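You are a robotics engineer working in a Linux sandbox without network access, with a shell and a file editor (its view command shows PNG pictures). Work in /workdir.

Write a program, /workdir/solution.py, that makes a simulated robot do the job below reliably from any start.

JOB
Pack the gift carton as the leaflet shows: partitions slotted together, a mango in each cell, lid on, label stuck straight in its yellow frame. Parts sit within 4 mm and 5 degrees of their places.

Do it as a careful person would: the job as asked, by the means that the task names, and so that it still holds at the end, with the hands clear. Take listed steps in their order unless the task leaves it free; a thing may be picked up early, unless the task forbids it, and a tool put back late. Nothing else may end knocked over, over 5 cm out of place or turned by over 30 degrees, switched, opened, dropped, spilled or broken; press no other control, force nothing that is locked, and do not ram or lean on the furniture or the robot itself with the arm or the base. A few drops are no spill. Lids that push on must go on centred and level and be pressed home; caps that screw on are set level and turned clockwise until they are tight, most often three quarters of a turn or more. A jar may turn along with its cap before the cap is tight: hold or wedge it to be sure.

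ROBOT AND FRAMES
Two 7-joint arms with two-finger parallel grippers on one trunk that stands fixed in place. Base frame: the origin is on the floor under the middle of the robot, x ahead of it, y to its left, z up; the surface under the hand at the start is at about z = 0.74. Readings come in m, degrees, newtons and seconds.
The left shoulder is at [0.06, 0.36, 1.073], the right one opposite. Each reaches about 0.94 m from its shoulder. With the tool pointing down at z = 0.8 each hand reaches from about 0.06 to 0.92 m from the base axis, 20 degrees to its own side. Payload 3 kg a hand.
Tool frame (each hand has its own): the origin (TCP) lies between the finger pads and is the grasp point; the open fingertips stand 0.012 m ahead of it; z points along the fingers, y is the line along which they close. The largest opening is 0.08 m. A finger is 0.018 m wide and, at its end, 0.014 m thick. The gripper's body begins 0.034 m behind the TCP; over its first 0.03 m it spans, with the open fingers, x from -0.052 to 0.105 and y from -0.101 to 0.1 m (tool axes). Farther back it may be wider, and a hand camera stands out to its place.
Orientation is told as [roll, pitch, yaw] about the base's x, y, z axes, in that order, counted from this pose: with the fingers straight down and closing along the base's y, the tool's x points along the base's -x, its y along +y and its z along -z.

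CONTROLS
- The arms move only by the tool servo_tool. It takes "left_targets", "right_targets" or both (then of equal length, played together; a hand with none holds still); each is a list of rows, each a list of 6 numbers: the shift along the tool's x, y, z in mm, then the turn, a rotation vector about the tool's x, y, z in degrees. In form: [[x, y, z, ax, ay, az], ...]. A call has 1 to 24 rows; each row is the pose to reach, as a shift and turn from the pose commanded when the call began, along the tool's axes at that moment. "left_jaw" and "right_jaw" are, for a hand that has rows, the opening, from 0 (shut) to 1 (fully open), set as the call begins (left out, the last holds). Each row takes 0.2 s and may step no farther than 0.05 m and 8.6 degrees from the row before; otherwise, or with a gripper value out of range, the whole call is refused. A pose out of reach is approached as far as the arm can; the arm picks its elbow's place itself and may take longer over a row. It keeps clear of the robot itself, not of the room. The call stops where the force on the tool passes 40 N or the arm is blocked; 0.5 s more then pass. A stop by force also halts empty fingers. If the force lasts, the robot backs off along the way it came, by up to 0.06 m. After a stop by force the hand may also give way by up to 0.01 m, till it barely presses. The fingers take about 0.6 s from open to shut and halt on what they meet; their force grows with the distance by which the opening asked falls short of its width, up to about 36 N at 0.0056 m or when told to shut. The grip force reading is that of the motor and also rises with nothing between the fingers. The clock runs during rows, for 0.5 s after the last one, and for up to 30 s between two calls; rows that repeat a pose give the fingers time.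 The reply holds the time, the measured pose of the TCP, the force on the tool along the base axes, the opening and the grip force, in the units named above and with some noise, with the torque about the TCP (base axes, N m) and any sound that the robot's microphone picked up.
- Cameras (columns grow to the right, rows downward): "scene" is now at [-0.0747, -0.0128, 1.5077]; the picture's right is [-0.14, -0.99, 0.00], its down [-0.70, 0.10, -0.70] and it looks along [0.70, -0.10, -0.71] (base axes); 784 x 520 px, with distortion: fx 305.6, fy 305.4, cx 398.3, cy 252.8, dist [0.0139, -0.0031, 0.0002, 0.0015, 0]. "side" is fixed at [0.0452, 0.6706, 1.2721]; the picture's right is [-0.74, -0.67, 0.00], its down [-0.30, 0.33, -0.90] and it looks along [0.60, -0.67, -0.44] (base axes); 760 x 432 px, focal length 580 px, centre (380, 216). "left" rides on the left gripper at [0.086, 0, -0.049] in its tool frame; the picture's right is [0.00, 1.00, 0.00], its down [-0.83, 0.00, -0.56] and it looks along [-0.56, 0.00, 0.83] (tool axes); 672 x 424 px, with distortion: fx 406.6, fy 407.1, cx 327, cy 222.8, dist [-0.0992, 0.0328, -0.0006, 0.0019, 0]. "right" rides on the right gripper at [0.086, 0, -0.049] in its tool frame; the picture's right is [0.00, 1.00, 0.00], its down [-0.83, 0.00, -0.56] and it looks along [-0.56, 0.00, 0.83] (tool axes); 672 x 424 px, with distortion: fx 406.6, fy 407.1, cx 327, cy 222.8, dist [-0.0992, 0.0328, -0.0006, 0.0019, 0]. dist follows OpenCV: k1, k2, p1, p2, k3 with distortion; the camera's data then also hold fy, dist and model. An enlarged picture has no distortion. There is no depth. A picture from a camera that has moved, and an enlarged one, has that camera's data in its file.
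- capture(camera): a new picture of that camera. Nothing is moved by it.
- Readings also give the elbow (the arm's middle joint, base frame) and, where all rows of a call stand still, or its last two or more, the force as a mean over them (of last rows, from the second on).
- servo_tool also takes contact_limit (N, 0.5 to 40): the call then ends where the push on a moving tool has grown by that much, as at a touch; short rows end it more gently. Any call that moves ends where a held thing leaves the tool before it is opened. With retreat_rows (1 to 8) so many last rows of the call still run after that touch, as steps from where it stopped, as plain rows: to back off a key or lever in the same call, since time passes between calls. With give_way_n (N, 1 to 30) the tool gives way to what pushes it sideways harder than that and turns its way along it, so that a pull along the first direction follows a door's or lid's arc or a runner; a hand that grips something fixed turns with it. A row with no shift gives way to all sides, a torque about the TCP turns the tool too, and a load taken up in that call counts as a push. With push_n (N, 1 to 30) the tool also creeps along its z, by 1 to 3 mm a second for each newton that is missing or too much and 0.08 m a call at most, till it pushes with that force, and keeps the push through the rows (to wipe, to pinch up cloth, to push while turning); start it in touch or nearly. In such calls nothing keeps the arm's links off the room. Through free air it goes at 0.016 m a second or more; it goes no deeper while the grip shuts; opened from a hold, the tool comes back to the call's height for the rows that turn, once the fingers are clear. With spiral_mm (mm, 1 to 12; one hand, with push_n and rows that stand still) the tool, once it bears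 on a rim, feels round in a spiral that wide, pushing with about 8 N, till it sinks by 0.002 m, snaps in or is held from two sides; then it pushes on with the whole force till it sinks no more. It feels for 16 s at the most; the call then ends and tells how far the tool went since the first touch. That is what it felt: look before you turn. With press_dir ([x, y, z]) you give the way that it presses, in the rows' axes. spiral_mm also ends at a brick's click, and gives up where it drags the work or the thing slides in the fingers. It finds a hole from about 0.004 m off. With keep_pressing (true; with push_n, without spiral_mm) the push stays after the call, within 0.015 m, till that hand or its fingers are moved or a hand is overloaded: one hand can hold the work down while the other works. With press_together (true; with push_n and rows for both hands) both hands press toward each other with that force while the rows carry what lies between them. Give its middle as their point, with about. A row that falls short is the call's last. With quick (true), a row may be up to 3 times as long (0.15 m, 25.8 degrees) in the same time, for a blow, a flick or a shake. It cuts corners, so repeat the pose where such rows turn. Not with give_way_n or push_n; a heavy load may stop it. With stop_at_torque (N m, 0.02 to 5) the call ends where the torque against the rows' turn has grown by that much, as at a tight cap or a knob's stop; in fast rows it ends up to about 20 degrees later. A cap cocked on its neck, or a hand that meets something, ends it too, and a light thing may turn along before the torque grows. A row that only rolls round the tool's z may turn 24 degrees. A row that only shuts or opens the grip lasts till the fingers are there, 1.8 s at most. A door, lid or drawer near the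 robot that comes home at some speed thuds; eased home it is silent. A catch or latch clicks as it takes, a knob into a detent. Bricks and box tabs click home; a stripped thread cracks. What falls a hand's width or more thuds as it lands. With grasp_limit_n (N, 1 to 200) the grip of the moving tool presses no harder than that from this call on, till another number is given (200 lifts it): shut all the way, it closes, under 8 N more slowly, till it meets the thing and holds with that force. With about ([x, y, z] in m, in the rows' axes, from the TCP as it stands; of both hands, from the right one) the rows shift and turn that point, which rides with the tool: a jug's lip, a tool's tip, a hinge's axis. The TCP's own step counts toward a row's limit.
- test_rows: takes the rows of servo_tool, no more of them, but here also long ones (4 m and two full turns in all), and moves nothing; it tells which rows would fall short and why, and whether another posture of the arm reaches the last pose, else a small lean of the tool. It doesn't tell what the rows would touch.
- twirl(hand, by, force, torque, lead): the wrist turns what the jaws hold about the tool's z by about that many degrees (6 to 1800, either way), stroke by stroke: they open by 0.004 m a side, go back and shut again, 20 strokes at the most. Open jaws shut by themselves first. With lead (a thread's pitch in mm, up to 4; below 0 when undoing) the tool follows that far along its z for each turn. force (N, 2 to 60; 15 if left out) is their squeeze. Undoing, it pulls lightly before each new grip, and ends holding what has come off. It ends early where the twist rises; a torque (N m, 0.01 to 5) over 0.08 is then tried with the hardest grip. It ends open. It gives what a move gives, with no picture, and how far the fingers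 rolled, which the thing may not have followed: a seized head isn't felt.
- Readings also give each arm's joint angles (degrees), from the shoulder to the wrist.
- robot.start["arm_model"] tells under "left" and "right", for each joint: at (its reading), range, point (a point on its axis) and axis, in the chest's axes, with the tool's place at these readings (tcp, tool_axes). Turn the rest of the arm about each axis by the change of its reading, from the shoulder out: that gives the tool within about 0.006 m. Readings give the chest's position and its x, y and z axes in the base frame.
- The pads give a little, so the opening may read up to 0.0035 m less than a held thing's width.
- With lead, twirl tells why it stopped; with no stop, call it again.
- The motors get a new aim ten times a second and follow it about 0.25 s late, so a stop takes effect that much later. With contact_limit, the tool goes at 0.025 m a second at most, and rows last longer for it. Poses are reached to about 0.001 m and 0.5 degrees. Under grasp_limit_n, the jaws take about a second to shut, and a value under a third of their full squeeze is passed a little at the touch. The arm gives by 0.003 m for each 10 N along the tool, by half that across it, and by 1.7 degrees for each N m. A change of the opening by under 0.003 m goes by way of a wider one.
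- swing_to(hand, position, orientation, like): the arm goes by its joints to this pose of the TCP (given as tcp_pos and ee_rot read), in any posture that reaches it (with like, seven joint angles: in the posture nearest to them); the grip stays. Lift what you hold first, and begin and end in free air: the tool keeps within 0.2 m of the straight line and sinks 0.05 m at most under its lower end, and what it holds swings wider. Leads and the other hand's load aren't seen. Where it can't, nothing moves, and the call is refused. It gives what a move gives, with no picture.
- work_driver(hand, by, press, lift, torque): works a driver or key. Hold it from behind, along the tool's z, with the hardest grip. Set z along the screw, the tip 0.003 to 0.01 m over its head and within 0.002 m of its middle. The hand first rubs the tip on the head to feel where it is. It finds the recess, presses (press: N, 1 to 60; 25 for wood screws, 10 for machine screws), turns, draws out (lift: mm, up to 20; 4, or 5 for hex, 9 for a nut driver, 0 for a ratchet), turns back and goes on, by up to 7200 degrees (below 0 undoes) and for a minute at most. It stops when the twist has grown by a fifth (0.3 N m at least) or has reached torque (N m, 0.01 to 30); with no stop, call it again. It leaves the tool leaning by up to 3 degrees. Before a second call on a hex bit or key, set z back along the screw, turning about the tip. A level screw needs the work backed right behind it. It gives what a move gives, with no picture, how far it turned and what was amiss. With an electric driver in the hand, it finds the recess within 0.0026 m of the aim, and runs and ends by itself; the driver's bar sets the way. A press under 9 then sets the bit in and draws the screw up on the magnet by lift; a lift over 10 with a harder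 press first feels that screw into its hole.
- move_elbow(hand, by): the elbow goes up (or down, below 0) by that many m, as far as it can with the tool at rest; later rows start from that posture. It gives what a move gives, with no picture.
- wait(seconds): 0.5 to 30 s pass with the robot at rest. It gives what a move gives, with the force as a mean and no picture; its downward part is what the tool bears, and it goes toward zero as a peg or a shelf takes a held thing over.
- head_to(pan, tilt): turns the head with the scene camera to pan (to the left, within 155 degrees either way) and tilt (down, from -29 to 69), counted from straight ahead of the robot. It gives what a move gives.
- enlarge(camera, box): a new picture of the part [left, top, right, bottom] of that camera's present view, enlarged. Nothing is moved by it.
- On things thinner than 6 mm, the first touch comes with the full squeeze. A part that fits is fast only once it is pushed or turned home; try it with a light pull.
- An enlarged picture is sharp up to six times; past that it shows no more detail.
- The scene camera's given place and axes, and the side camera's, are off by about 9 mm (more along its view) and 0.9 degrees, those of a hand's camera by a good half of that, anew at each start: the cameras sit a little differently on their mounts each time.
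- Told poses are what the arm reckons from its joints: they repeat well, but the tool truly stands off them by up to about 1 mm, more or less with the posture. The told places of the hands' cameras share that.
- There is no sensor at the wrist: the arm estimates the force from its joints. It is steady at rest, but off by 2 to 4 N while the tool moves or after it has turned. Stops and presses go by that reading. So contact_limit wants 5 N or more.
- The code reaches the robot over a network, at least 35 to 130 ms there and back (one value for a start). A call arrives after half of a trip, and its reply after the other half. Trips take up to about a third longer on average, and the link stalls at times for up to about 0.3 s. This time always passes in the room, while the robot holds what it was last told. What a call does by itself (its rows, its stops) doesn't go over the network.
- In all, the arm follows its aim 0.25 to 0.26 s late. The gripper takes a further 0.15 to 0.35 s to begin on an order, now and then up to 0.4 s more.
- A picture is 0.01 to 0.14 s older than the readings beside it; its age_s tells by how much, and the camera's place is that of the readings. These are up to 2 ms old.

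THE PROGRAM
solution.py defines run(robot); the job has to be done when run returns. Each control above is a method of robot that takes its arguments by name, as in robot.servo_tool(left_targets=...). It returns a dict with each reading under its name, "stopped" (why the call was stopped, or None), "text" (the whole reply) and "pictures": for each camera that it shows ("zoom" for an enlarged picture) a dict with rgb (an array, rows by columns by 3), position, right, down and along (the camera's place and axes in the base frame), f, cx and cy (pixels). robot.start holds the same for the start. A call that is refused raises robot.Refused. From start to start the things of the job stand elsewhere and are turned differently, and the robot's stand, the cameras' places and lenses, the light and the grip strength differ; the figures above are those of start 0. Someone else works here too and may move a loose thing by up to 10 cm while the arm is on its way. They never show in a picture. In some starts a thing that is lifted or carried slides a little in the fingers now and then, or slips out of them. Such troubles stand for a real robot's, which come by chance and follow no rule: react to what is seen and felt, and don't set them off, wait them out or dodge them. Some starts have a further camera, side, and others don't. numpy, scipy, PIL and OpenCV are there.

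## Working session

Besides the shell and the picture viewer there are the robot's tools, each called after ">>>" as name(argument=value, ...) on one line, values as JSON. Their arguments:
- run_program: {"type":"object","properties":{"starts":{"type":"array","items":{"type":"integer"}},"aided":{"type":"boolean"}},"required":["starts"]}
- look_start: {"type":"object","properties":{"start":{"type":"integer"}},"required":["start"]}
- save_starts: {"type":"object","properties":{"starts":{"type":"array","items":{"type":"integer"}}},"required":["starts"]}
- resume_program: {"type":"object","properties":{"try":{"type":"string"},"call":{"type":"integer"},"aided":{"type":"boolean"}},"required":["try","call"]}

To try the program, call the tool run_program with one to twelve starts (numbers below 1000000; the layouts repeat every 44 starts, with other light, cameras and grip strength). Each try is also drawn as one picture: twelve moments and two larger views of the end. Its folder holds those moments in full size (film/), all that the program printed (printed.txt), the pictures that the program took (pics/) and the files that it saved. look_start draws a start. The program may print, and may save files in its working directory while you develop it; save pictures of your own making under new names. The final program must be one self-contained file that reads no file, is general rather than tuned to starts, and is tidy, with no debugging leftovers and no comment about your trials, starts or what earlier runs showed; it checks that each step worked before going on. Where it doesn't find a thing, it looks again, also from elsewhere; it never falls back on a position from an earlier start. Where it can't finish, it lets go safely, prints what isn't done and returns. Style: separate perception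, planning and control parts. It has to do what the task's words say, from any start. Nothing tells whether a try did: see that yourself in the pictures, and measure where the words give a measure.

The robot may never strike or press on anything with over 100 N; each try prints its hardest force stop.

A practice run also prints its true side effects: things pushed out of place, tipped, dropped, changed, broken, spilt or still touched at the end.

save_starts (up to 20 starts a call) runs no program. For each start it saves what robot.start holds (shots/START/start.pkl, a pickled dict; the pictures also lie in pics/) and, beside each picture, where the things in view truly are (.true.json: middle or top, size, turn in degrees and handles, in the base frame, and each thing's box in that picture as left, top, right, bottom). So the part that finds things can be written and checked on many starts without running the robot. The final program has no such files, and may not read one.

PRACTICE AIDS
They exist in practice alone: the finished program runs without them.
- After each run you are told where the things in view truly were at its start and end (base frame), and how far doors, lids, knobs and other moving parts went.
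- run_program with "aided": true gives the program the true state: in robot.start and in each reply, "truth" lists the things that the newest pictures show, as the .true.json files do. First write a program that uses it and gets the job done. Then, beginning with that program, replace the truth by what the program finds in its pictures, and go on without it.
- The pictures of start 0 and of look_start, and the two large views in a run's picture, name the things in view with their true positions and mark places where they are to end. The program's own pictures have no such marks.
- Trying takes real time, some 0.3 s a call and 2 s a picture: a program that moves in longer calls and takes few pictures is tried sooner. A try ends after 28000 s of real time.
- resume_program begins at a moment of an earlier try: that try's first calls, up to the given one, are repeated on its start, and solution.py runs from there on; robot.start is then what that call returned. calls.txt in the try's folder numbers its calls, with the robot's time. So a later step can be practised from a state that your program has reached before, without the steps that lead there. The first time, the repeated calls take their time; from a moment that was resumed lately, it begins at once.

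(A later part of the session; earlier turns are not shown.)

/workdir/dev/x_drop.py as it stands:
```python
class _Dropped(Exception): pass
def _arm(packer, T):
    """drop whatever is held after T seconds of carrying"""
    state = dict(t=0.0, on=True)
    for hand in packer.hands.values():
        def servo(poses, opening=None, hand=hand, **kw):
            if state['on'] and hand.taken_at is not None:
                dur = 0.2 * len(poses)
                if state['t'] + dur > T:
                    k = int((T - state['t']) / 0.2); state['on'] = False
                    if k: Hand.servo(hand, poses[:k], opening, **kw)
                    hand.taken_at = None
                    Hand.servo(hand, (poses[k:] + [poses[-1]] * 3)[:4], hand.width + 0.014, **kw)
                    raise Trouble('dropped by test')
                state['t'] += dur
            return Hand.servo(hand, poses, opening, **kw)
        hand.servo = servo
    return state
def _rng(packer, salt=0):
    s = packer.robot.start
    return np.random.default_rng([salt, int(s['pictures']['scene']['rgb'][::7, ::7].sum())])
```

```bash
cd /workdir; ls; ls src dev; wc -l src/*.py; cat build.sh; cat dev/mk.sh
```

```text
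build.sh
dev
last.sh
mont.py
pics
runs
shots
solution.py
src
start0
dev:
ana.py
base.py
data.py
e1.py
e2.py
e3.py
e4.py
e5.py
e6.py
e7.py
e8.py
ed.py
lib.py
log.py
mk.sh
mounts.pkl
sl.py
src_033
t1.py
t10.py
t11.py
t12.py
t13.py
t14.py
t15.py
t16.py
t2.py
t3.py
t4.py
t5.py
t6.py
t7.py
t8.py
t9.py
v_label.py
vis.py
x_drop.py
x_label.py
x_part.py
x_square.py

src:
a_head.py
b_vision.py
c_mango.py
d_partition.py
d_stray.py
e_lid.py
g_plan.py
h_control.py
  123 src/a_head.py
  255 src/b_vision.py
  111 src/c_mango.py
   85 src/d_partition.py
  162 src/d_stray.py
   79 src/e_lid.py
  387 src/g_plan.py
  606 src/h_control.py
 1808 total
#!/bin/bash
# usage: build.sh            -> final;  build.sh dev [extra.py] -> with logging
cd /workdir; cat src/*.py > solution.py
if [ "$1" = dev ]; then cat dev/log.py $2 >> solution.py; fi
python -c "import ast;ast.parse(open('solution.py').read())" && wc -l solution.py
cd /workdir; (cat dev/x_drop.py; echo "_SALT=${2:-0}"; cat dev/$1.py) > /tmp/x.py; ./build.sh dev /tmp/x.py
```

```bash
cd /workdir; cat src/a_head.py src/b_vision.py
```

```text
"""Packs the gift carton: partitions, six mangoes, lid, label.

The file has four parts: the measures of the things, perception (pictures in, poses out),
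planning (poses in, tool poses out) and control (the only part that talks to the robot).
Lengths are in metres and angles in degrees unless a name says otherwise.
"""
import copy
import itertools
import math
from typing import NamedTuple

import cv2
import numpy as np
from scipy import ndimage
from scipy.optimize import least_squares
from scipy.spatial.transform import Rotation

# ======================================================================================
# Measures of the things and of the robot
# ======================================================================================

TABLE_Z = 0.740
BOARD_Z = 0.748

CARTON_SIZE = (0.252, 0.237)    # outer rim; x runs along the two-slot partition
RIM_Z = 0.810
FLOOR_Z = 0.752
CELLS = [(x, y) for x in (0.083, 0.0, -0.083) for y in (-0.058, 0.058)]

TWO_SLOT, ONE_SLOT = 0.244, 0.229    # lengths of the partitions
PARTITION_HEIGHT = 0.052
PARTITION_THICKNESS = 0.003
SLOT_OFFSET = 0.0415            # of each slot from the middle of the two-slot partition
SEATS = (None, SLOT_OFFSET, -SLOT_OFFSET)   # in the leaflet's order: the two-slot partition, then the cross ones
PEG_OFFSET, PEG_HEIGHT = 0.083, 0.014       # of the rack's pegs, from the middle of a partition in it

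MANGO_SIZE = (0.098, 0.055)
MANGO_RISE = 0.025              # of its middle over what it lies on
MANGO_CENTROID = 0.003          # from its middle toward the stem

LID_SIZE = (0.261, 0.246)       # x runs from the frame to the handle, y along the handle
LID_DEPTH = 0.029
CLOSED_Z = 0.813                # the lid's top when it is home
HANDLE_RISE = 0.016             # of the grip on the handle over the lid's top
FRAME_SIZE = (0.0588, 0.0848)   # middle of the yellow line
FRAME_OFFSET = -0.066           # along the lid's x

LABEL_SIZE = (0.044, 0.070)     # x points to the red band, y to the overhanging tab
LABEL_Z = 0.8085                # on its stand
LABEL_FREE = 0.054              # how far it should stand out of the fingertips

FINGERTIP = 0.012               # ahead of the TCP
FULL_OPENING = 0.08
CAMERA_IN_TOOL = np.array([0.086, 0.0, -0.049])
SHOULDERS = {"left": np.array([0.06, 0.36, 1.073]), "right": np.array([0.06, -0.36, 1.073])}

X, Y, UP = np.eye(3)
RED, GREEN, BLUE = range(3)


def turn(vector):
    """Rotation matrix for a rotation vector in degrees."""
    return Rotation.from_rotvec(np.array(vector, float), degrees=True).as_matrix()


def wrap(angle, period=360.0):
    return (angle + period / 2) % period - period / 2


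def unit(vector):
    return vector / np.linalg.norm(vector, axis=-1, keepdims=True)


def at_height(point, z):
    return np.array([point[0], point[1], z])


def apart(first, second):
    """Horizontal distance between two points."""
    return math.hypot(first[0] - second[0], first[1] - second[1])


class Pose(NamedTuple):
    """A place and its axes (columns)."""
    at: np.ndarray
    axes: np.ndarray

    @classmethod
    def level(cls, at, yaw=0.0):
        return cls(np.array(at, float), turn(UP * yaw))

    @property
    def yaw(self):
        return math.degrees(math.atan2(self.axes[1, 0], self.axes[0, 0]))

    @property
    def tilt(self):
        return math.degrees(math.acos(min(1.0, abs(self.axes[2, 2]))))

    def point(self, local):
        return self.at + np.asarray(local, float) @ self.axes.T

    def local(self, point):
        return (np.asarray(point, float) - self.at) @ self.axes

    def then(self, other):
        return Pose(self.point(other.at), self.axes @ other.axes)

    def inverse(self):
        return Pose(self.local(np.zeros(3)), self.axes.T)

    def shifted(self, offset):
        return Pose(self.at + offset, self.axes)

    def nudged(self, change, pivot=np.zeros(3)):
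        """Moved by change[:3] (mm) and turned by change[3:] (degrees) about pivot, all in its own frame."""
        axes = turn(change[3:])
        return self.then(Pose(np.asarray(change[:3], float) / 1000 + pivot - axes @ pivot, axes))


def level_at(pose, z):
    return Pose.level(at_height(pose.at, z), pose.yaw)


# ======================================================================================
# Perception: pictures, edges and rectangles
# ======================================================================================

class View:
    """A picture and its camera; mount (mm, degrees) corrects the camera's told place."""

    def __init__(self, picture, mount=np.zeros(6)):
        self.rgb = np.asarray(picture["rgb"], np.float32)
        left, _, right = np.linalg.svd(
            np.array([picture["right"], picture["down"], picture["along"]], float).T)
        self.told = Pose(np.array(picture["position"], float), left @ right)
        self.camera = self.told.nudged(mount)
        self.focal = np.array([picture["f"], picture.get("fy", picture["f"])], float)
        self.centre = np.array([picture["cx"], picture["cy"]], float)
        self.distortion = np.array(picture.get("dist", np.zeros(5)), float)

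    def mounted(self, mount):
        other = copy.copy(self)
        other.camera = self.told.nudged(mount)
        return other

    def project(self, points):
        """Pixels of base-frame points; those far outside the view land off the picture."""
        local = self.camera.local(points)
        x, y = np.moveaxis(np.clip(local[..., :2] / np.maximum(local[..., 2:], 1e-4), -1.2, 1.2), -1, 0)
        k1, k2, p1, p2, k3 = self.distortion
        r2 = x * x + y * y
        radial = 1 + r2 * (k1 + r2 * (k2 + r2 * k3))
        bent = np.stack([x * radial + 2 * p1 * x * y + p2 * (r2 + 2 * x * x),
                         y * radial + 2 * p2 * x * y + p1 * (r2 + 2 * y * y)], -1)
        return bent * self.focal + self.centre

    def on_level(self, point, z):
        """Where the line of sight through a point meets the height z."""
        sight = point - self.camera.at
        return self.camera.at + sight * (z - self.camera.at[2]) / sight[2]

    def overhead(self, image, pose, half, cell):
        """The image redrawn on the pose's xy plane (rows along x); unseen cells are NaN."""
        xs, ys = (cell * np.arange(-round(h / cell), round(h / cell) + 1) for h in half)
        grid = np.stack([*np.meshgrid(xs, ys, indexing="ij"), np.zeros((len(xs), len(ys)))], -1)
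        return sample(image, self.project(pose.point(grid)))

    @property
    def red(self):
        """Card and paper are much redder than the green print and the dark board."""
        return np.ascontiguousarray(self.rgb[..., RED])


def sample(image, pixels):
    pixels = pixels.astype(np.float32)
    return cv2.remap(image, pixels[..., 0], pixels[..., 1], cv2.INTER_LINEAR,
                     borderMode=cv2.BORDER_CONSTANT, borderValue=(math.nan,) * 3)


class Outline(NamedTuple):
    """Points on a thing's straight edges, in its own frame.

    With no line_width the edges are steps, brighter inside than outside; else they are
    the middles of bright lines of that width.
    """
    points: np.ndarray
    along: np.ndarray
    outward: np.ndarray
    line_width: float = 0.0
    channel: int = RED

    @classmethod
    def of(cls, edges, spacing, line_width=0.0, channel=RED):
        """From (start, end, outward) triples."""
        rows = []
        for start, end, outward in np.array(edges, float):
            count = max(3, round(np.linalg.norm(end - start) / spacing))
            rows += [(start + (end - start) * share, unit(end - start), outward)
                     for share in np.linspace(0, 1, count + 2)[1:-1]]
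        return cls(*np.moveaxis(np.array(rows), 1, 0), line_width, channel)

    @classmethod
    def rectangle(cls, size, spacing, line_width=0.0, middle=(0.0, 0.0, 0.0)):
        half = np.array([*size, 0.0]) / 2
        return cls.of([(middle + (out - side) * half, middle + (out + side) * half, out)
                       for out, side in ((X, Y), (-X, Y), (Y, X), (-Y, X))], spacing, line_width)

    def only(self, keep):
        return self._replace(points=self.points[keep], along=self.along[keep], outward=self.outward[keep])


def trace_edges(view, outline, pose, reach):
    """Looks for the outline within reach pixels of where the pose puts it.

    Returns the pixels found, the edges' normals there, and masks of the points that are
    in the picture and of those at which an edge shows.
    """
    pixels = view.project(pose.point(outline.points))
    along = unit(view.project(pose.point(outline.points + 0.0005 * outline.along)) - pixels + 1e-9)
    normals = along[:, ::-1] * [1, -1]
    per_mm = np.sum((view.project(pose.point(outline.points + 0.001 * outline.outward)) - pixels) * normals, 1)
    normals *= np.where(per_mm < 0, -1, 1)[:, None]
    blur = max(1.0, 400 * outline.line_width * np.median(np.abs(per_mm)))
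    steps = np.arange(-2 * round(reach + 3 * blur), 2 * round(reach + 3 * blur) + 1) / 2
    strip = pixels[:, None] + normals[:, None] * steps[:, None]
    image = np.ascontiguousarray(view.rgb[..., outline.channel])
    profile = np.mean([sample(image, strip + k * along[:, None]) for k in (-2, -1, 0, 1, 2)], 0)
    in_view = np.isfinite(profile).all(1)
    profile = np.nan_to_num(profile)
    order = 2 if outline.line_width else 1
    response = -ndimage.gaussian_filter1d(profile, 2 * blur, order=order, mode="nearest") * (2 * blur) ** order
    best = np.argmax(response * np.clip(1.5 - np.abs(steps) / reach, 0, 1) * (np.abs(steps) <= reach), 1)
    best = np.clip(best, 1, len(steps) - 2)
    before, peak, after = (response[np.arange(len(best)), best + k] for k in (-1, 0, 1))
    shows = in_view & (peak >= np.maximum(before, after)) & (peak > 0.6 + 0.03 * profile.mean(1))
    offsets = steps[best] + 0.25 * (after - before) / np.maximum(2 * peak - before - after, 1e-6)
    return pixels + normals * offsets[:, None], normals, in_view, shows


def fit_edges(arrange, spread, reaches=(8, 4, 2)):
    """Finds the change of parameters that best lays outlines on the edges in pictures.

    arrange(change) lists (view, outline, pose) triples; spread is each parameter's prior
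    uncertainty, 0 for a fixed one. Returns the change and, for each triple, the share of
    its visible points that lie on an edge.
    """
    spread = np.array(spread, float)
    free = spread > 0

    def expand(values):
        change = np.zeros(len(spread))
        change[free] = values[:-1]
        return change

    def misses(values, traces):
        # The last value is how far blur makes bright things swell, in pixels.
        return [np.sum((view.project(pose.point(outline.points)) - found) * normals, 1)[shows]
                + (0.0 if outline.line_width else values[-1])
                for (view, outline, pose), (found, normals, _, shows) in zip(arrange(expand(values)), traces)]

    def costs(values, traces, scale):
        miss = np.concatenate(misses(values, traces)) / scale
        return np.r_[np.sign(miss) * np.sqrt(np.log1p(miss ** 2)), values / np.r_[spread[free], 0.15]]

    values = np.zeros(free.sum() + 1)
    for reach in reaches:
        traces = [trace_edges(*triple, reach) for triple in arrange(expand(values))]
        values = least_squares(costs, values, args=(traces, reach / 4), max_nfev=20).x
    support = [np.sum(np.abs(miss) < 1.0) / max(trace[2].sum(), len(trace[2]) / 3)
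               for miss, trace in zip(misses(values, traces), traces)]
    return expand(values), support


def fit_pose(views, outline, pose, spread, reaches=(8, 4, 2)):
    """The pose refined on the views, and its support in the worst of them."""
    change, support = fit_edges(lambda change: [(view, outline, pose.nudged(change)) for view in views],
                                spread, reaches)
    return pose.nudged(change), min(support)


def find_rectangle(view, image, size, near, radius, yaws, cell, contrast, thin=0.0):
    """Searches the level of near, within radius, for a rectangle brighter than its surround.

    thin (0 to 1) is how much it counts that the border is also brighter than the inside.
    Returns the best pose and a score from 0 to 1.
    """
    half = np.round(np.array(size) / 2 / cell).astype(int)
    span = radius + math.hypot(*size) / 2
    blur = max(0.6, 0.35 * cell * view.focal[0] / np.linalg.norm(near - view.camera.at))
    top = view.overhead(cv2.GaussianBlur(image, (0, 0), blur), Pose.level(near), (span, span), cell)
    middle = len(top) // 2
    steps = np.arange(len(top)) - middle
    within = np.hypot(*np.meshgrid(steps, steps)) * cell <= radius
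    best = (0.0, Pose.level(near))
    for yaw in yaws:
        turned = cv2.warpAffine(top, cv2.getRotationMatrix2D((middle, middle), -yaw, 1), top.shape,
                                borderValue=math.nan)
        score = np.zeros_like(turned)
        for axis, side in itertools.product((0, 1), (1, -1)):
            outer, inner = (ndimage.uniform_filter1d(np.nan_to_num(turned - np.roll(turned, shift, axis)),
                                                     5, 1 - axis) / contrast for shift in (-2 * side, 2 * side))
            edge = (1 - thin) * np.clip(outer, 0, 1) + thin * np.clip(np.minimum(outer, inner), 0, 1)
            edge = ndimage.maximum_filter1d(edge, 3, axis)
            edge = ndimage.uniform_filter1d(edge, 2 * half[1 - axis] + 1, 1 - axis)
            score += np.roll(np.sqrt(np.maximum(edge, 0)), -side * half[axis], axis) / 4
        score = cv2.blur(score, (3, 3)) ** 2 * within
        row, column = np.unravel_index(np.argmax(score), score.shape)
        if score[row, column] > best[0]:
            place = Pose.level(near, yaw).point([(row - middle) * cell, (column - middle) * cell, 0])
            best = (float(score[row, column]), Pose.level(place, yaw))
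    return best[1], best[0]


# ======================================================================================
# Perception: the things
# ======================================================================================

RIM = Outline.rectangle(CARTON_SIZE, 0.006)
FRAME = Outline.rectangle(FRAME_SIZE, 0.003, 0.002, FRAME_OFFSET * X)
LABEL = Outline.rectangle(LABEL_SIZE, 0.002)
LABEL_CLEAR_OF_STAND = LABEL.only((LABEL.points[:, 1] > 0.014) | (LABEL.outward[:, 0] > 0))
ON_LEVEL = (10, 10, 0, 0, 0, 5)     # spread of a pose that can only slide and turn on its level


def find_carton(view, near, radius=0.15, calibrated=True):
    """Pose of the rim's middle, or None."""
    fits = []
    for error in (0.0,) if calibrated else (0.0, -0.007, 0.007, -0.014, 0.014):
        rough, _ = find_rectangle(view, np.log(view.red + 10), np.subtract(CARTON_SIZE, 0.003),
                                  at_height(near, RIM_Z + error), radius, np.arange(-45, 45, 1.5), 0.002, 0.25, 0.7)
        fits.append(fit_pose([view], RIM, rough, ON_LEVEL if calibrated else (10, 10, 8, 1, 1, 5)))
        if fits[-1][1] > 0.9:
            break
    pose, support = max(fits, key=lambda fit: fit[1])
    return pose if support > 0.7 else None


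def recheck_carton(view, carton):
    """Follows the carton from where it was last seen; None if it is not in this view."""
    pose, support = fit_pose([view], RIM, carton, ON_LEVEL)
    return pose if support > 0.65 else find_carton(view, carton.at)


def carton_stays(view, carton):
    """Whether a close view shows both a long and a short piece of the rim where the pose has them."""
    found, normals, _, shows = trace_edges(view, RIM, carton, 12)
    points = carton.point(RIM.points)
    misses = np.abs(np.sum((view.project(points) - found) * normals, 1))
    close = shows & (misses * view.camera.local(points)[:, 2] / view.focal[0] < 0.0012)
    return all(np.sum(close & (RIM.outward[:, axis] != 0)) >= 7 for axis in (0, 1))


def calibrate_mount(views):
    """The hand camera's true mount and the carton's pose, from (view, rough carton pose) pairs at several yaws.

    One view may be left out; None if the others still disagree.
    """
    choices = [views, *itertools.combinations(views, len(views) - 1)]
    return next(filter(None, (fit_mount(choice) for choice in choices if len(choice) >= 4)), None)


def fit_mount(views):
    start = Pose.level(at_height(np.mean([pose.at for _, pose in views], 0), RIM_Z), views[0][1].yaw)
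    seen = [view.project(pose.point(RIM.points)) for view, pose in views]
    spread = np.r_[[6] * 3, [0.8] * 3, ON_LEVEL]

    def arrange(change):
        return [(view.mounted(change[:6]), RIM, start.nudged(change[6:])) for view, _ in views]

    def costs(scaled):
        return np.concatenate([scaled] + [(view.project(pose.point(RIM.points)) - pixels)[::10].ravel()
                                          for (view, _, pose), pixels in zip(arrange(scaled * spread), seen)])

    rough = least_squares(costs, np.zeros(12), loss="soft_l1").x * spread
    change, support = fit_edges(lambda change: arrange(rough + change), spread, (4, 2, 2))
    change += rough
    return (change[:6], start.nudged(change[6:])) if min(support) > 0.6 else None
```

```bash
cd /workdir; cat src/g_plan.py
```

```text
# ======================================================================================
# Planning
# ======================================================================================

POINTING_DOWN = np.diag([-1.0, 1.0, -1.0])
OUTWARD = {"left": 1, "right": -1}
REACH = 0.70            # the most that stretch() may be
WRIST_RANGE = 150       # either way from easy_yaw()
EASY_POSTURE = [0, -22, 0, 145, 0, 57, 0]      # joint angles
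TRAVEL_Z = 0.915        # at this height a hand passes over the work, even if its load droops
MANGO_CARRY_Z = 0.875

PARTITION_GRIP = (0.066, 0.008)     # from the gripped end and under the top edge
PARTITION_WIDTHS = (0.001, 0.005)   # what the opening may read with one between the fingers
HANDOVER_POINT = np.array([0.52, 0.0, 1.02])
MANGO_GRIP_RISE = 0.008
LABEL_LEAN = -50        # of the fingers that pick the label; they then slope down toward the stand
LABEL_DRAG = 0.001      # the glue on the finger draws the label along by about this as it lets go


def tool_at(point, yaw=0.0, lean=(0, 0, 0)):
    return Pose(np.array(point, float), turn(lean) @ turn(UP * yaw) @ POINTING_DOWN)


def lifted(pose, z):
    return pose._replace(at=at_height(pose.at, z))


def bearing(side, point):
    x, y, _ = point - SHOULDERS[side]
    return math.degrees(math.atan2(y, x))


def easy_yaw(side, point):
    """The tool's yaw in the middle of the wrist's range."""
    return bearing(side, point) - 45 * OUTWARD[side]


def yaw_and_lean(side, tool):
    """Undoes tool_at; the yaw is counted the way the wrist has to turn."""
    hinge = np.cross(tool.axes[:, 2], UP)
    lean = hinge / max(np.linalg.norm(hinge), 1e-9) * math.degrees(math.acos(np.clip(-tool.axes[2, 2], -1, 1)))
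    yaw = Pose(tool.at, turn(-lean) @ tool.axes @ POINTING_DOWN).yaw
    middle = easy_yaw(side, tool.at)
    return middle + wrap(yaw - middle), lean


def stretch(side, tool):
    """Distance from the shoulder to the wrist."""
    along = tool.axes[:, 2]
    flange = tool.at - 0.207 * along - SHOULDERS[side]
    return np.linalg.norm(flange - 0.088 * unit(flange - (flange @ along) * along))


def leaned(side, tool, pivot=None):
    """The tool leaning about pivot (else its TCP) just enough to be in reach."""
    pivot = np.zeros(3) if pivot is None else tool.local(pivot)
    hinge = unit(np.cross(tool.at - SHOULDERS[side], UP)) @ tool.axes
    options = [tool.nudged([0, 0, 0, *(hinge * angle)], pivot) for angle in range(31)]
    return next((option for option in options if stretch(side, option) <= REACH), options[-1])


def viewpoint(side, target, yaw, distance):
    """Tool pose from which the hand's camera sees the target, clear of the fingers."""
    tool = tool_at(target, yaw)
    return leaned(side, tool.shifted(-tool.axes @ (distance * np.array([-0.5, 0, 0.866]) + CAMERA_IN_TOOL)), target)


def parking(side):
    return tool_at([0.45, 0.5 * OUTWARD[side], 1.05])


def nearer_side(point):
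    return min(SHOULDERS, key=lambda side: apart(point, SHOULDERS[side]))


def straight_path(side, start, goal, step):
    (yaw, lean), (last_yaw, last_lean) = yaw_and_lean(side, start), yaw_and_lean(side, goal)
    count = max(1, math.ceil(np.linalg.norm(goal.at - start.at) / step),
                math.ceil((abs(last_yaw - yaw) + np.linalg.norm(last_lean - lean)) / 7.8))
    return [tool_at(start.at + (goal.at - start.at) * share, yaw + (last_yaw - yaw) * share,
                    lean + (last_lean - lean) * share) for share in np.arange(1, count + 1) / count]


def search_spots(near):
    """Points to look at: near, then the rest of the table from there outward."""
    grid = [np.array([x, y, near[2]]) for x in (0.44, 0.63, 0.82) for y in np.linspace(-0.6, 0.6, 7)]
    return [near] + sorted(grid, key=lambda spot: apart(spot, near))


def partition_seat(carton, offset, side):
    """Top of the two-slot partition (offset None) or of a cross one, x toward the hand's camera."""
    height = FLOOR_Z + PARTITION_HEIGHT - RIM_Z
    if offset is None:
        return carton.then(Pose.level([0, 0, height], 180))
    return carton.then(Pose.level([offset, 0, height], 90 * OUTWARD[side]))


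def partition_length(offset):
    return TWO_SLOT if offset is None else ONE_SLOT


def partition_grip(partition, length, inset=PARTITION_GRIP[0]):
    return partition.then(tool_at([length / 2 - inset, 0, -PARTITION_GRIP[1]], 180))


def sides_for_seat(carton, offset):
    """The left hand, which is nearer to the rack, and the right, or the right alone."""
    grip = partition_grip(partition_seat(carton, offset, "left"), partition_length(offset))
    return ["left", "right"] if stretch("left", grip) < REACH - 0.01 else ["right"]


def squaring_lane(rack):
    """Where a partition can stand on the bare board, between the rack and the carton."""
    return rack.then(Pose.level([0.03, 0.016, 0]))


def between_fingers(tool, partition):
    """The standing partition's pose in the tool's frame, once the pads have centred it."""
    x, _, z = tool.local(partition.at)
    return Pose(np.array([x, 0, z]), np.diag([1.0, -1.0, -1.0]))


def partition_entry(seat, length):
    """Poses of the partition: the near end dips in first and finds its wall, then the far end follows."""
    corner = np.array([length / 2, 0, -PARTITION_HEIGHT])
    steps = [(-4, 66, 2.5), (-4, 58, 2.5), (-4, 53, 2.5), (-1, 53, 2.5), (1.5, 53, 2.5), (1.3, 53, 1.2), (1, 53, 0),
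             (0.5, 49, 0), (0.5, -4, 0)]
    return [seat.nudged([along, 0, up, 0, tilt, 0], corner) for along, up, tilt in steps]


def standing_walls(carton, seats, standing):
    """Top edges of the carton, of the partitions at these seats, and of the (pose, length) ones in the rack."""
    corners = carton.point(np.array([[1, 1, 0], [1, -1, 0], [-1, -1, 0], [-1, 1, 0]]) * [*CARTON_SIZE, 0] / 2.02)
    seated = [(partition_seat(carton, offset, "left"), partition_length(offset)) for offset in seats]
    return np.array([*zip(corners, np.roll(corners, 1, 0)), *(long_edges(*card)[0] for card in seated + standing)])


def obstacle_tops(carton, walls, mangoes, rack):
    """Points on top of what a low hand may meet: walls, mangoes, the rack's pegs and the leaflet."""
    dome = unit(np.array(list(itertools.product(np.linspace(-1, 1, 7), np.linspace(-1, 1, 5), (0.2, 1)))))
    pegs = [rack.point([[x, y, PEG_HEIGHT - PARTITION_HEIGHT] for y in (0.008, -0.078)]) for x in (PEG_OFFSET, -PEG_OFFSET)]
    leaflet = carton.point([[0.25, y, 0.1] for y in (-0.25, 0.25)])
    return np.vstack([*(np.linspace(*line, 60) for line in (*walls, *pegs, leaflet)),
                      *(mango.point(dome * [*MANGO_SIZE, MANGO_SIZE[1]] / 2) for mango in mangoes)])


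def clearance(tool, opening, width, obstacles):
    """How near an upright gripper comes to the obstacles while it shuts from the opening to the width."""
    x, y, z = tool.local(obstacles).T
    y = np.abs(y)
    thickness = 0.014 + 0.27 * (FINGERTIP - z)
    fingers = [np.abs(x) - 0.01, width / 2 - y, y - opening / 2 - thickness, z - FINGERTIP]
    body = [np.abs(x) - 0.034, y - 0.102, z + 0.034]
    camera = [np.abs(x - 0.07) - 0.036, y - 0.03, z + 0.034]
    return min(np.max(part, 0).min() for part in (fingers, body, camera))


def within_range(side, tool):
    return (stretch(side, tool) < REACH + 0.005
            and abs(yaw_and_lean(side, tool)[0] - easy_yaw(side, tool.at)) < WRIST_RANGE)


class Grab(NamedTuple):
    """A way to grip a fallen partition."""
    side: str
    tool: Pose
    opening: float
    width: float        # to which the fingers will shut
    partition: Pose     # x toward the end that is gripped
    inset: float        # from that end


def is_steep(partition):
    return abs(partition.axes[2, 1]) < math.sin(math.radians(50))


def grab_at(side, partition, length, inset, play):
    """A steep partition is pinched by its top; a flat one is spanned from edge to edge."""
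    along, normal, up = partition.axes.T
    if is_steep(partition):
        across = unit(np.cross(UP, along))
        upright = Pose(partition.at, np.transpose([along, across, np.cross(along, across)]))
        slant = (PARTITION_GRIP[1] + FINGERTIP) * (up @ across) / (up @ upright.axes[:, 2])
        tool = partition_grip(upright.shifted(-across * slant / 2), length, inset)
        return Grab(side, tool, abs(slant) + PARTITION_THICKNESS + 2 * play, 0.0, partition, inset)
    edges = partition.point([[length / 2 - inset, 0, z] for z in (0, -PARTITION_HEIGHT)])
    tool = tool_at(at_height(edges.mean(0), edges[:, 2].min() + FINGERTIP - 0.005), partition.yaw + 180)
    width = np.ptp(tool.local(edges)[:, 1])
    return Grab(side, tool, width + 2 * play, width, partition, inset)


def best_grab(sides, partition, length, obstacles):
    """The grab with the most room round it, or None."""
    def room(grab):
        return min(clearance(grab.tool, grab.opening, grab.width, obstacles), 0.006) + (grab.opening - grab.width) / 2

    if is_steep(partition) and partition.axes[2, 2] < 0:
        return None
    insets = (0.066, 0.055, 0.08, 0.04, 0.095, 0.11, 0.026, 0.014) if is_steep(partition) else (0.045, 0.035, 0.06, 0.025, 0.075, 0.014)
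    grabs = [grab_at(side, partition.nudged([0, 0, 0, 0, 0, flip]), length, inset, play)
             for side in sides for inset in insets for flip in (0, 180) for play in (0.008, 0.005)]
    grabs = [grab for grab in grabs if within_range(grab.side, grab.tool)
             and clearance(grab.tool, grab.opening, grab.width, obstacles) > 0.002]
    return max(grabs, key=lambda grab: (grab.side == sides[0], round(room(grab), 3)), default=None)


def best_shove(partition, length, obstacles):
    """(left tool pose, shift) that slides a hemmed-in partition lengthwise toward the robot, or None.

    Shut fingers push a partition that rises high by its end, and drag a low one by pressing on it.
    """
    partition = min((partition.nudged([0, 0, 0, 0, 0, flip]) for flip in (0, 180)), key=lambda pose: pose.axes[0, 0])
    way, across, _ = turn(UP * partition.yaw).T
    shift = way * 0.08
    low, high = sorted(long_edges(partition, length), key=lambda edge: edge[0, 2])
    tools = []
    for share, (yaw, back, overlap) in itertools.product((0.55, 0.7, 0.4), ((90, 26, 7), (-90, 26, 7), (180, 17, 11))):
        line = low + share * (high - low)
        if high[0, 2] > BOARD_Z + 0.028:
            tips = [line[0] + (across * aside - way * back - UP * 3) / 1000 for aside in (0, overlap, -overlap)]
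        else:
            tips = [line.mean(0) - way * aside for aside in (0, 0.02, -0.02)]
        tools += [leaned("left", tool_at(tip + UP * FINGERTIP, partition.yaw + yaw)) for tip in tips]

    def room(tool):
        return min(0.003, *(clearance(tool.shifted(shift * share), 0, 0, obstacles) for share in (0, 0.5, 1)))

    tool = max((tool for tool in tools if within_range("left", tool)), key=room, default=None)
    return (tool, shift) if tool and room(tool) > 0 else None


def handover(grab, held, length):
    """Tool poses of the hand that spans a partition and of the one that is to pinch it, and the pinch's inset.

    The two lean equally toward each other, each with its camera at an end of the partition.
    """
    giver = held.inverse()
    back = unit(giver.axes[:, 2] * [0, -1, -1])
    up, left = unit(back + UP), unit(back - UP) * OUTWARD[grab.side]
    partition = Pose(HANDOVER_POINT, np.array([np.cross(left, up), left, up]))
    inset = min(PARTITION_GRIP[0], length - grab.inset - 0.125)
    return partition.then(giver), partition_grip(partition.nudged([0, 0, 0, 0, 0, 180]), length, inset), inset


def cell_pose(carton, cell):
    """Where a mango's centroid belongs, x toward its stem."""
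    return carton.then(Pose.level([cell[0], cell[1] - MANGO_CENTROID, FLOOR_Z + MANGO_RISE - RIM_Z], -90))


def wall_tops(carton):
    """Points along the top edges of the seated partitions."""
    return np.vstack([partition_seat(carton, offset, "left").point(np.linspace(-0.11 * X, 0.11 * X, 110))
                      for offset in SEATS])


def beside_carton(carton, point, margin):
    return bool(np.all(np.abs(carton.local(point)[:2]) < np.divide(CARTON_SIZE, 2) + margin))


def mango_grip(side, mango, carton):
    """Where there is room, the hand faces so that the stem will point the leaflet's way."""
    point = mango.at + UP * MANGO_GRIP_RISE
    if beside_carton(carton, point, 0.105):
        point[2] = max(point[2], RIM_Z - 0.032)     # the gripper's body stays over the rim
    wanted = mango.yaw + (0 if side == "left" else 180)

    def has_room(yaw):
        camera = tool_at(point, yaw).point(CAMERA_IN_TOOL)
        return (abs(wrap(yaw - easy_yaw(side, point))) < WRIST_RANGE and carton.local(camera)[0] < 0.22
                and (point[2] > RIM_Z or not beside_carton(carton, camera, 0.03)))

    yaw = next(filter(has_room, (wanted, wanted + 180)), facing_yaw(side, mango))
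    return leaned(side, tool_at(point, yaw))


def facing_yaw(side, thing):
    """The tool's yaw along the thing's x, either way round, that has the camera on the robot's side."""
    middle = bearing(side, thing.at) - 30 * OUTWARD[side]
    return middle + wrap(thing.yaw - middle, 180)


def mango_release(side, carton, cell, stem_ahead=True):
    """The fingers do not fit into a cell beside a mango, so they open just over its walls."""
    walls = RIM_Z if cell[0] else FLOOR_Z + PARTITION_HEIGHT
    place = cell_pose(carton, cell).at if stem_ahead else carton.point([cell[0], cell[1] + MANGO_CENTROID, 0])
    return tool_at(at_height(place, walls + FINGERTIP + 0.0015), carton.yaw - 90 * OUTWARD[side])


def side_for_cell(carton, cell):
    """The left hand, which is nearer to the mangoes, unless it has to stretch too far."""
    return min(SHOULDERS, key=lambda side: max(REACH, stretch(side, mango_release(side, carton, cell))))


def leaned_over_walls(side, tool):
    tool = leaned(side, tool)
    return tool.shifted(UP * FULL_OPENING / 2 * abs(tool.axes[2, 1]))


def handover_spots(carton):
    """Patches of table in front of the board that both hands reach."""
    return [Pose.level(at_height(carton.point([-0.24, y, 0]), TABLE_Z), carton.yaw) for y in (0, 0.08, -0.08, 0.16)]


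def lid_seat(carton):
    return carton.shifted(UP * (CLOSED_Z - RIM_Z))


def lid_rest(carton):
    """A free place for the lid, square to the carton."""
    return level_at(carton.then(Pose.level([-0.07, -0.3, 0])), BOARD_Z + LID_DEPTH)


def wrist_strain(side, grip, lid, goal):
    """How far the wrist gets from the middle of its range in bringing the lid to the goal."""
    return max(abs(yaw_and_lean(side, tool)[0] - easy_yaw(side, tool.at))
               for tool in (grip, goal.then(lid.inverse().then(grip))))


def lid_grip(side, lid, goal):
    """Across the handle, facing so that the wrist has the range to turn the lid straight."""
    return min((lid.then(tool_at(UP * HANDLE_RISE, yaw)) for yaw in (90, -90)),
               key=lambda grip: wrist_strain(side, grip, lid, goal))


def lid_needs_two_turns(side, lid, goal):
    return wrist_strain(side, lid_grip(side, lid, goal), lid, goal) > WRIST_RANGE + 5


def lid_entry(seat):
    """Poses of the lid: one corner dips first and hooks over the carton's, then the lid is laid level."""
    corner = np.array([LID_SIZE[0] / 2, -LID_SIZE[1] / 2, -LID_DEPTH])
    steps = [(4, 34, 4), (4, 26, 4), (4, 19, 4), (1, 19, 4), (-1.2, 19, 4), (-1.2, 19, 2), (-1.2, 19, 0), (-0.6, 15, 0)]
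    return [seat.nudged([out, -out, up, tilt * 0.7, tilt * 0.7, 0], corner) for out, up, tilt in steps]


def label_skew(side, label):
    """How far the tool has to turn about its closing line to reach the label."""
    return next((skew for skew in range(20)
                 if stretch(side, finger_at(label, 36, 20, LABEL_LEAN, skew, 0.05)) < REACH), 20)


def finger_at(label, y, z, lean, skew, offset):
    """Tool pose that has a fingertip at (y, z) mm in the label's frame.

    That fingertip's inner edge lies offset / 2 from the TCP along the tool's y.
    """
    tool = label.then(tool_at(np.array([0, y, z]) / 1000, 0, X * lean)).nudged([0, 0, 0, 0, -skew, 0])
    return tool.then(Pose.level([0, -offset / 2, -FINGERTIP]))


def label_scoop(label, skew, opening):
    """Tool poses: the lower finger passes under the tab and lifts it, without pushing it along."""
    steps = [(36, -18), (27, -18), (19, -18), (19, -13), (19, -9), (18.7, -5), (18.2, -1), (17.7, 2.5), (17.2, 5.5)]
    return [finger_at(label, y, z, LABEL_LEAN, skew, opening) for y, z in steps]


def label_pinch(label, skew, opening):
    return finger_at(label, 17.2, 5.5, LABEL_LEAN, skew, opening)


def label_showing(lid):
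    """Tool pose that turns the held label's back up, over a dark part of the lid."""
    return tool_at(lid.point([FRAME_OFFSET, 0, 0.19]), 0, X * 55)


def label_roll_on(place, pinch):
    """Tool poses: the free edge is set down on its line, and the label is rolled on from there."""
    edge = place.then(Pose.level([pinch.aside, -LABEL_SIZE[1] / 2, 0]))
    steps = [(0.40, 0.94, -25), (0.58, 0.82, -25), (0.76, 0.63, -25), (0.81, 0.50, -22), (0.85, 0.39, -18),
             (0.87, 0.28, -12), (0.855, 0.22, -6), (0.835, 0.21, 0)]      # in free lengths, and the lean
    return [finger_at(edge, 1000 * y * pinch.free, 1000 * z * pinch.free, lean, pinch.skew, 0) for y, z, lean in steps]


def label_release(place, pinch):
    """(opening, tool pose) pairs: one finger draws away from under the tab, then the other comes down on it."""
    edge = place.then(Pose.level([pinch.aside, -LABEL_SIZE[1] / 2, 0]))
    steps = [(0.005, 11), (0.011, 11), (0.017, 11), (0.023, 9), (0.028, 5), (0.034, 1.5)]
    return [(opening, finger_at(edge, 835 * pinch.free, height + 0.16 * abs(pinch.skew), 0, pinch.skew, -opening))
            for opening, height in steps]


def label_presses(label):
    return [label.then(tool_at([x, y, FINGERTIP])) for y, xs in ((0, (-1, 1)), (-0.021, (1, -1)), (0.021, (-1, 1)))
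            for x in np.multiply(xs, 0.011)]
```

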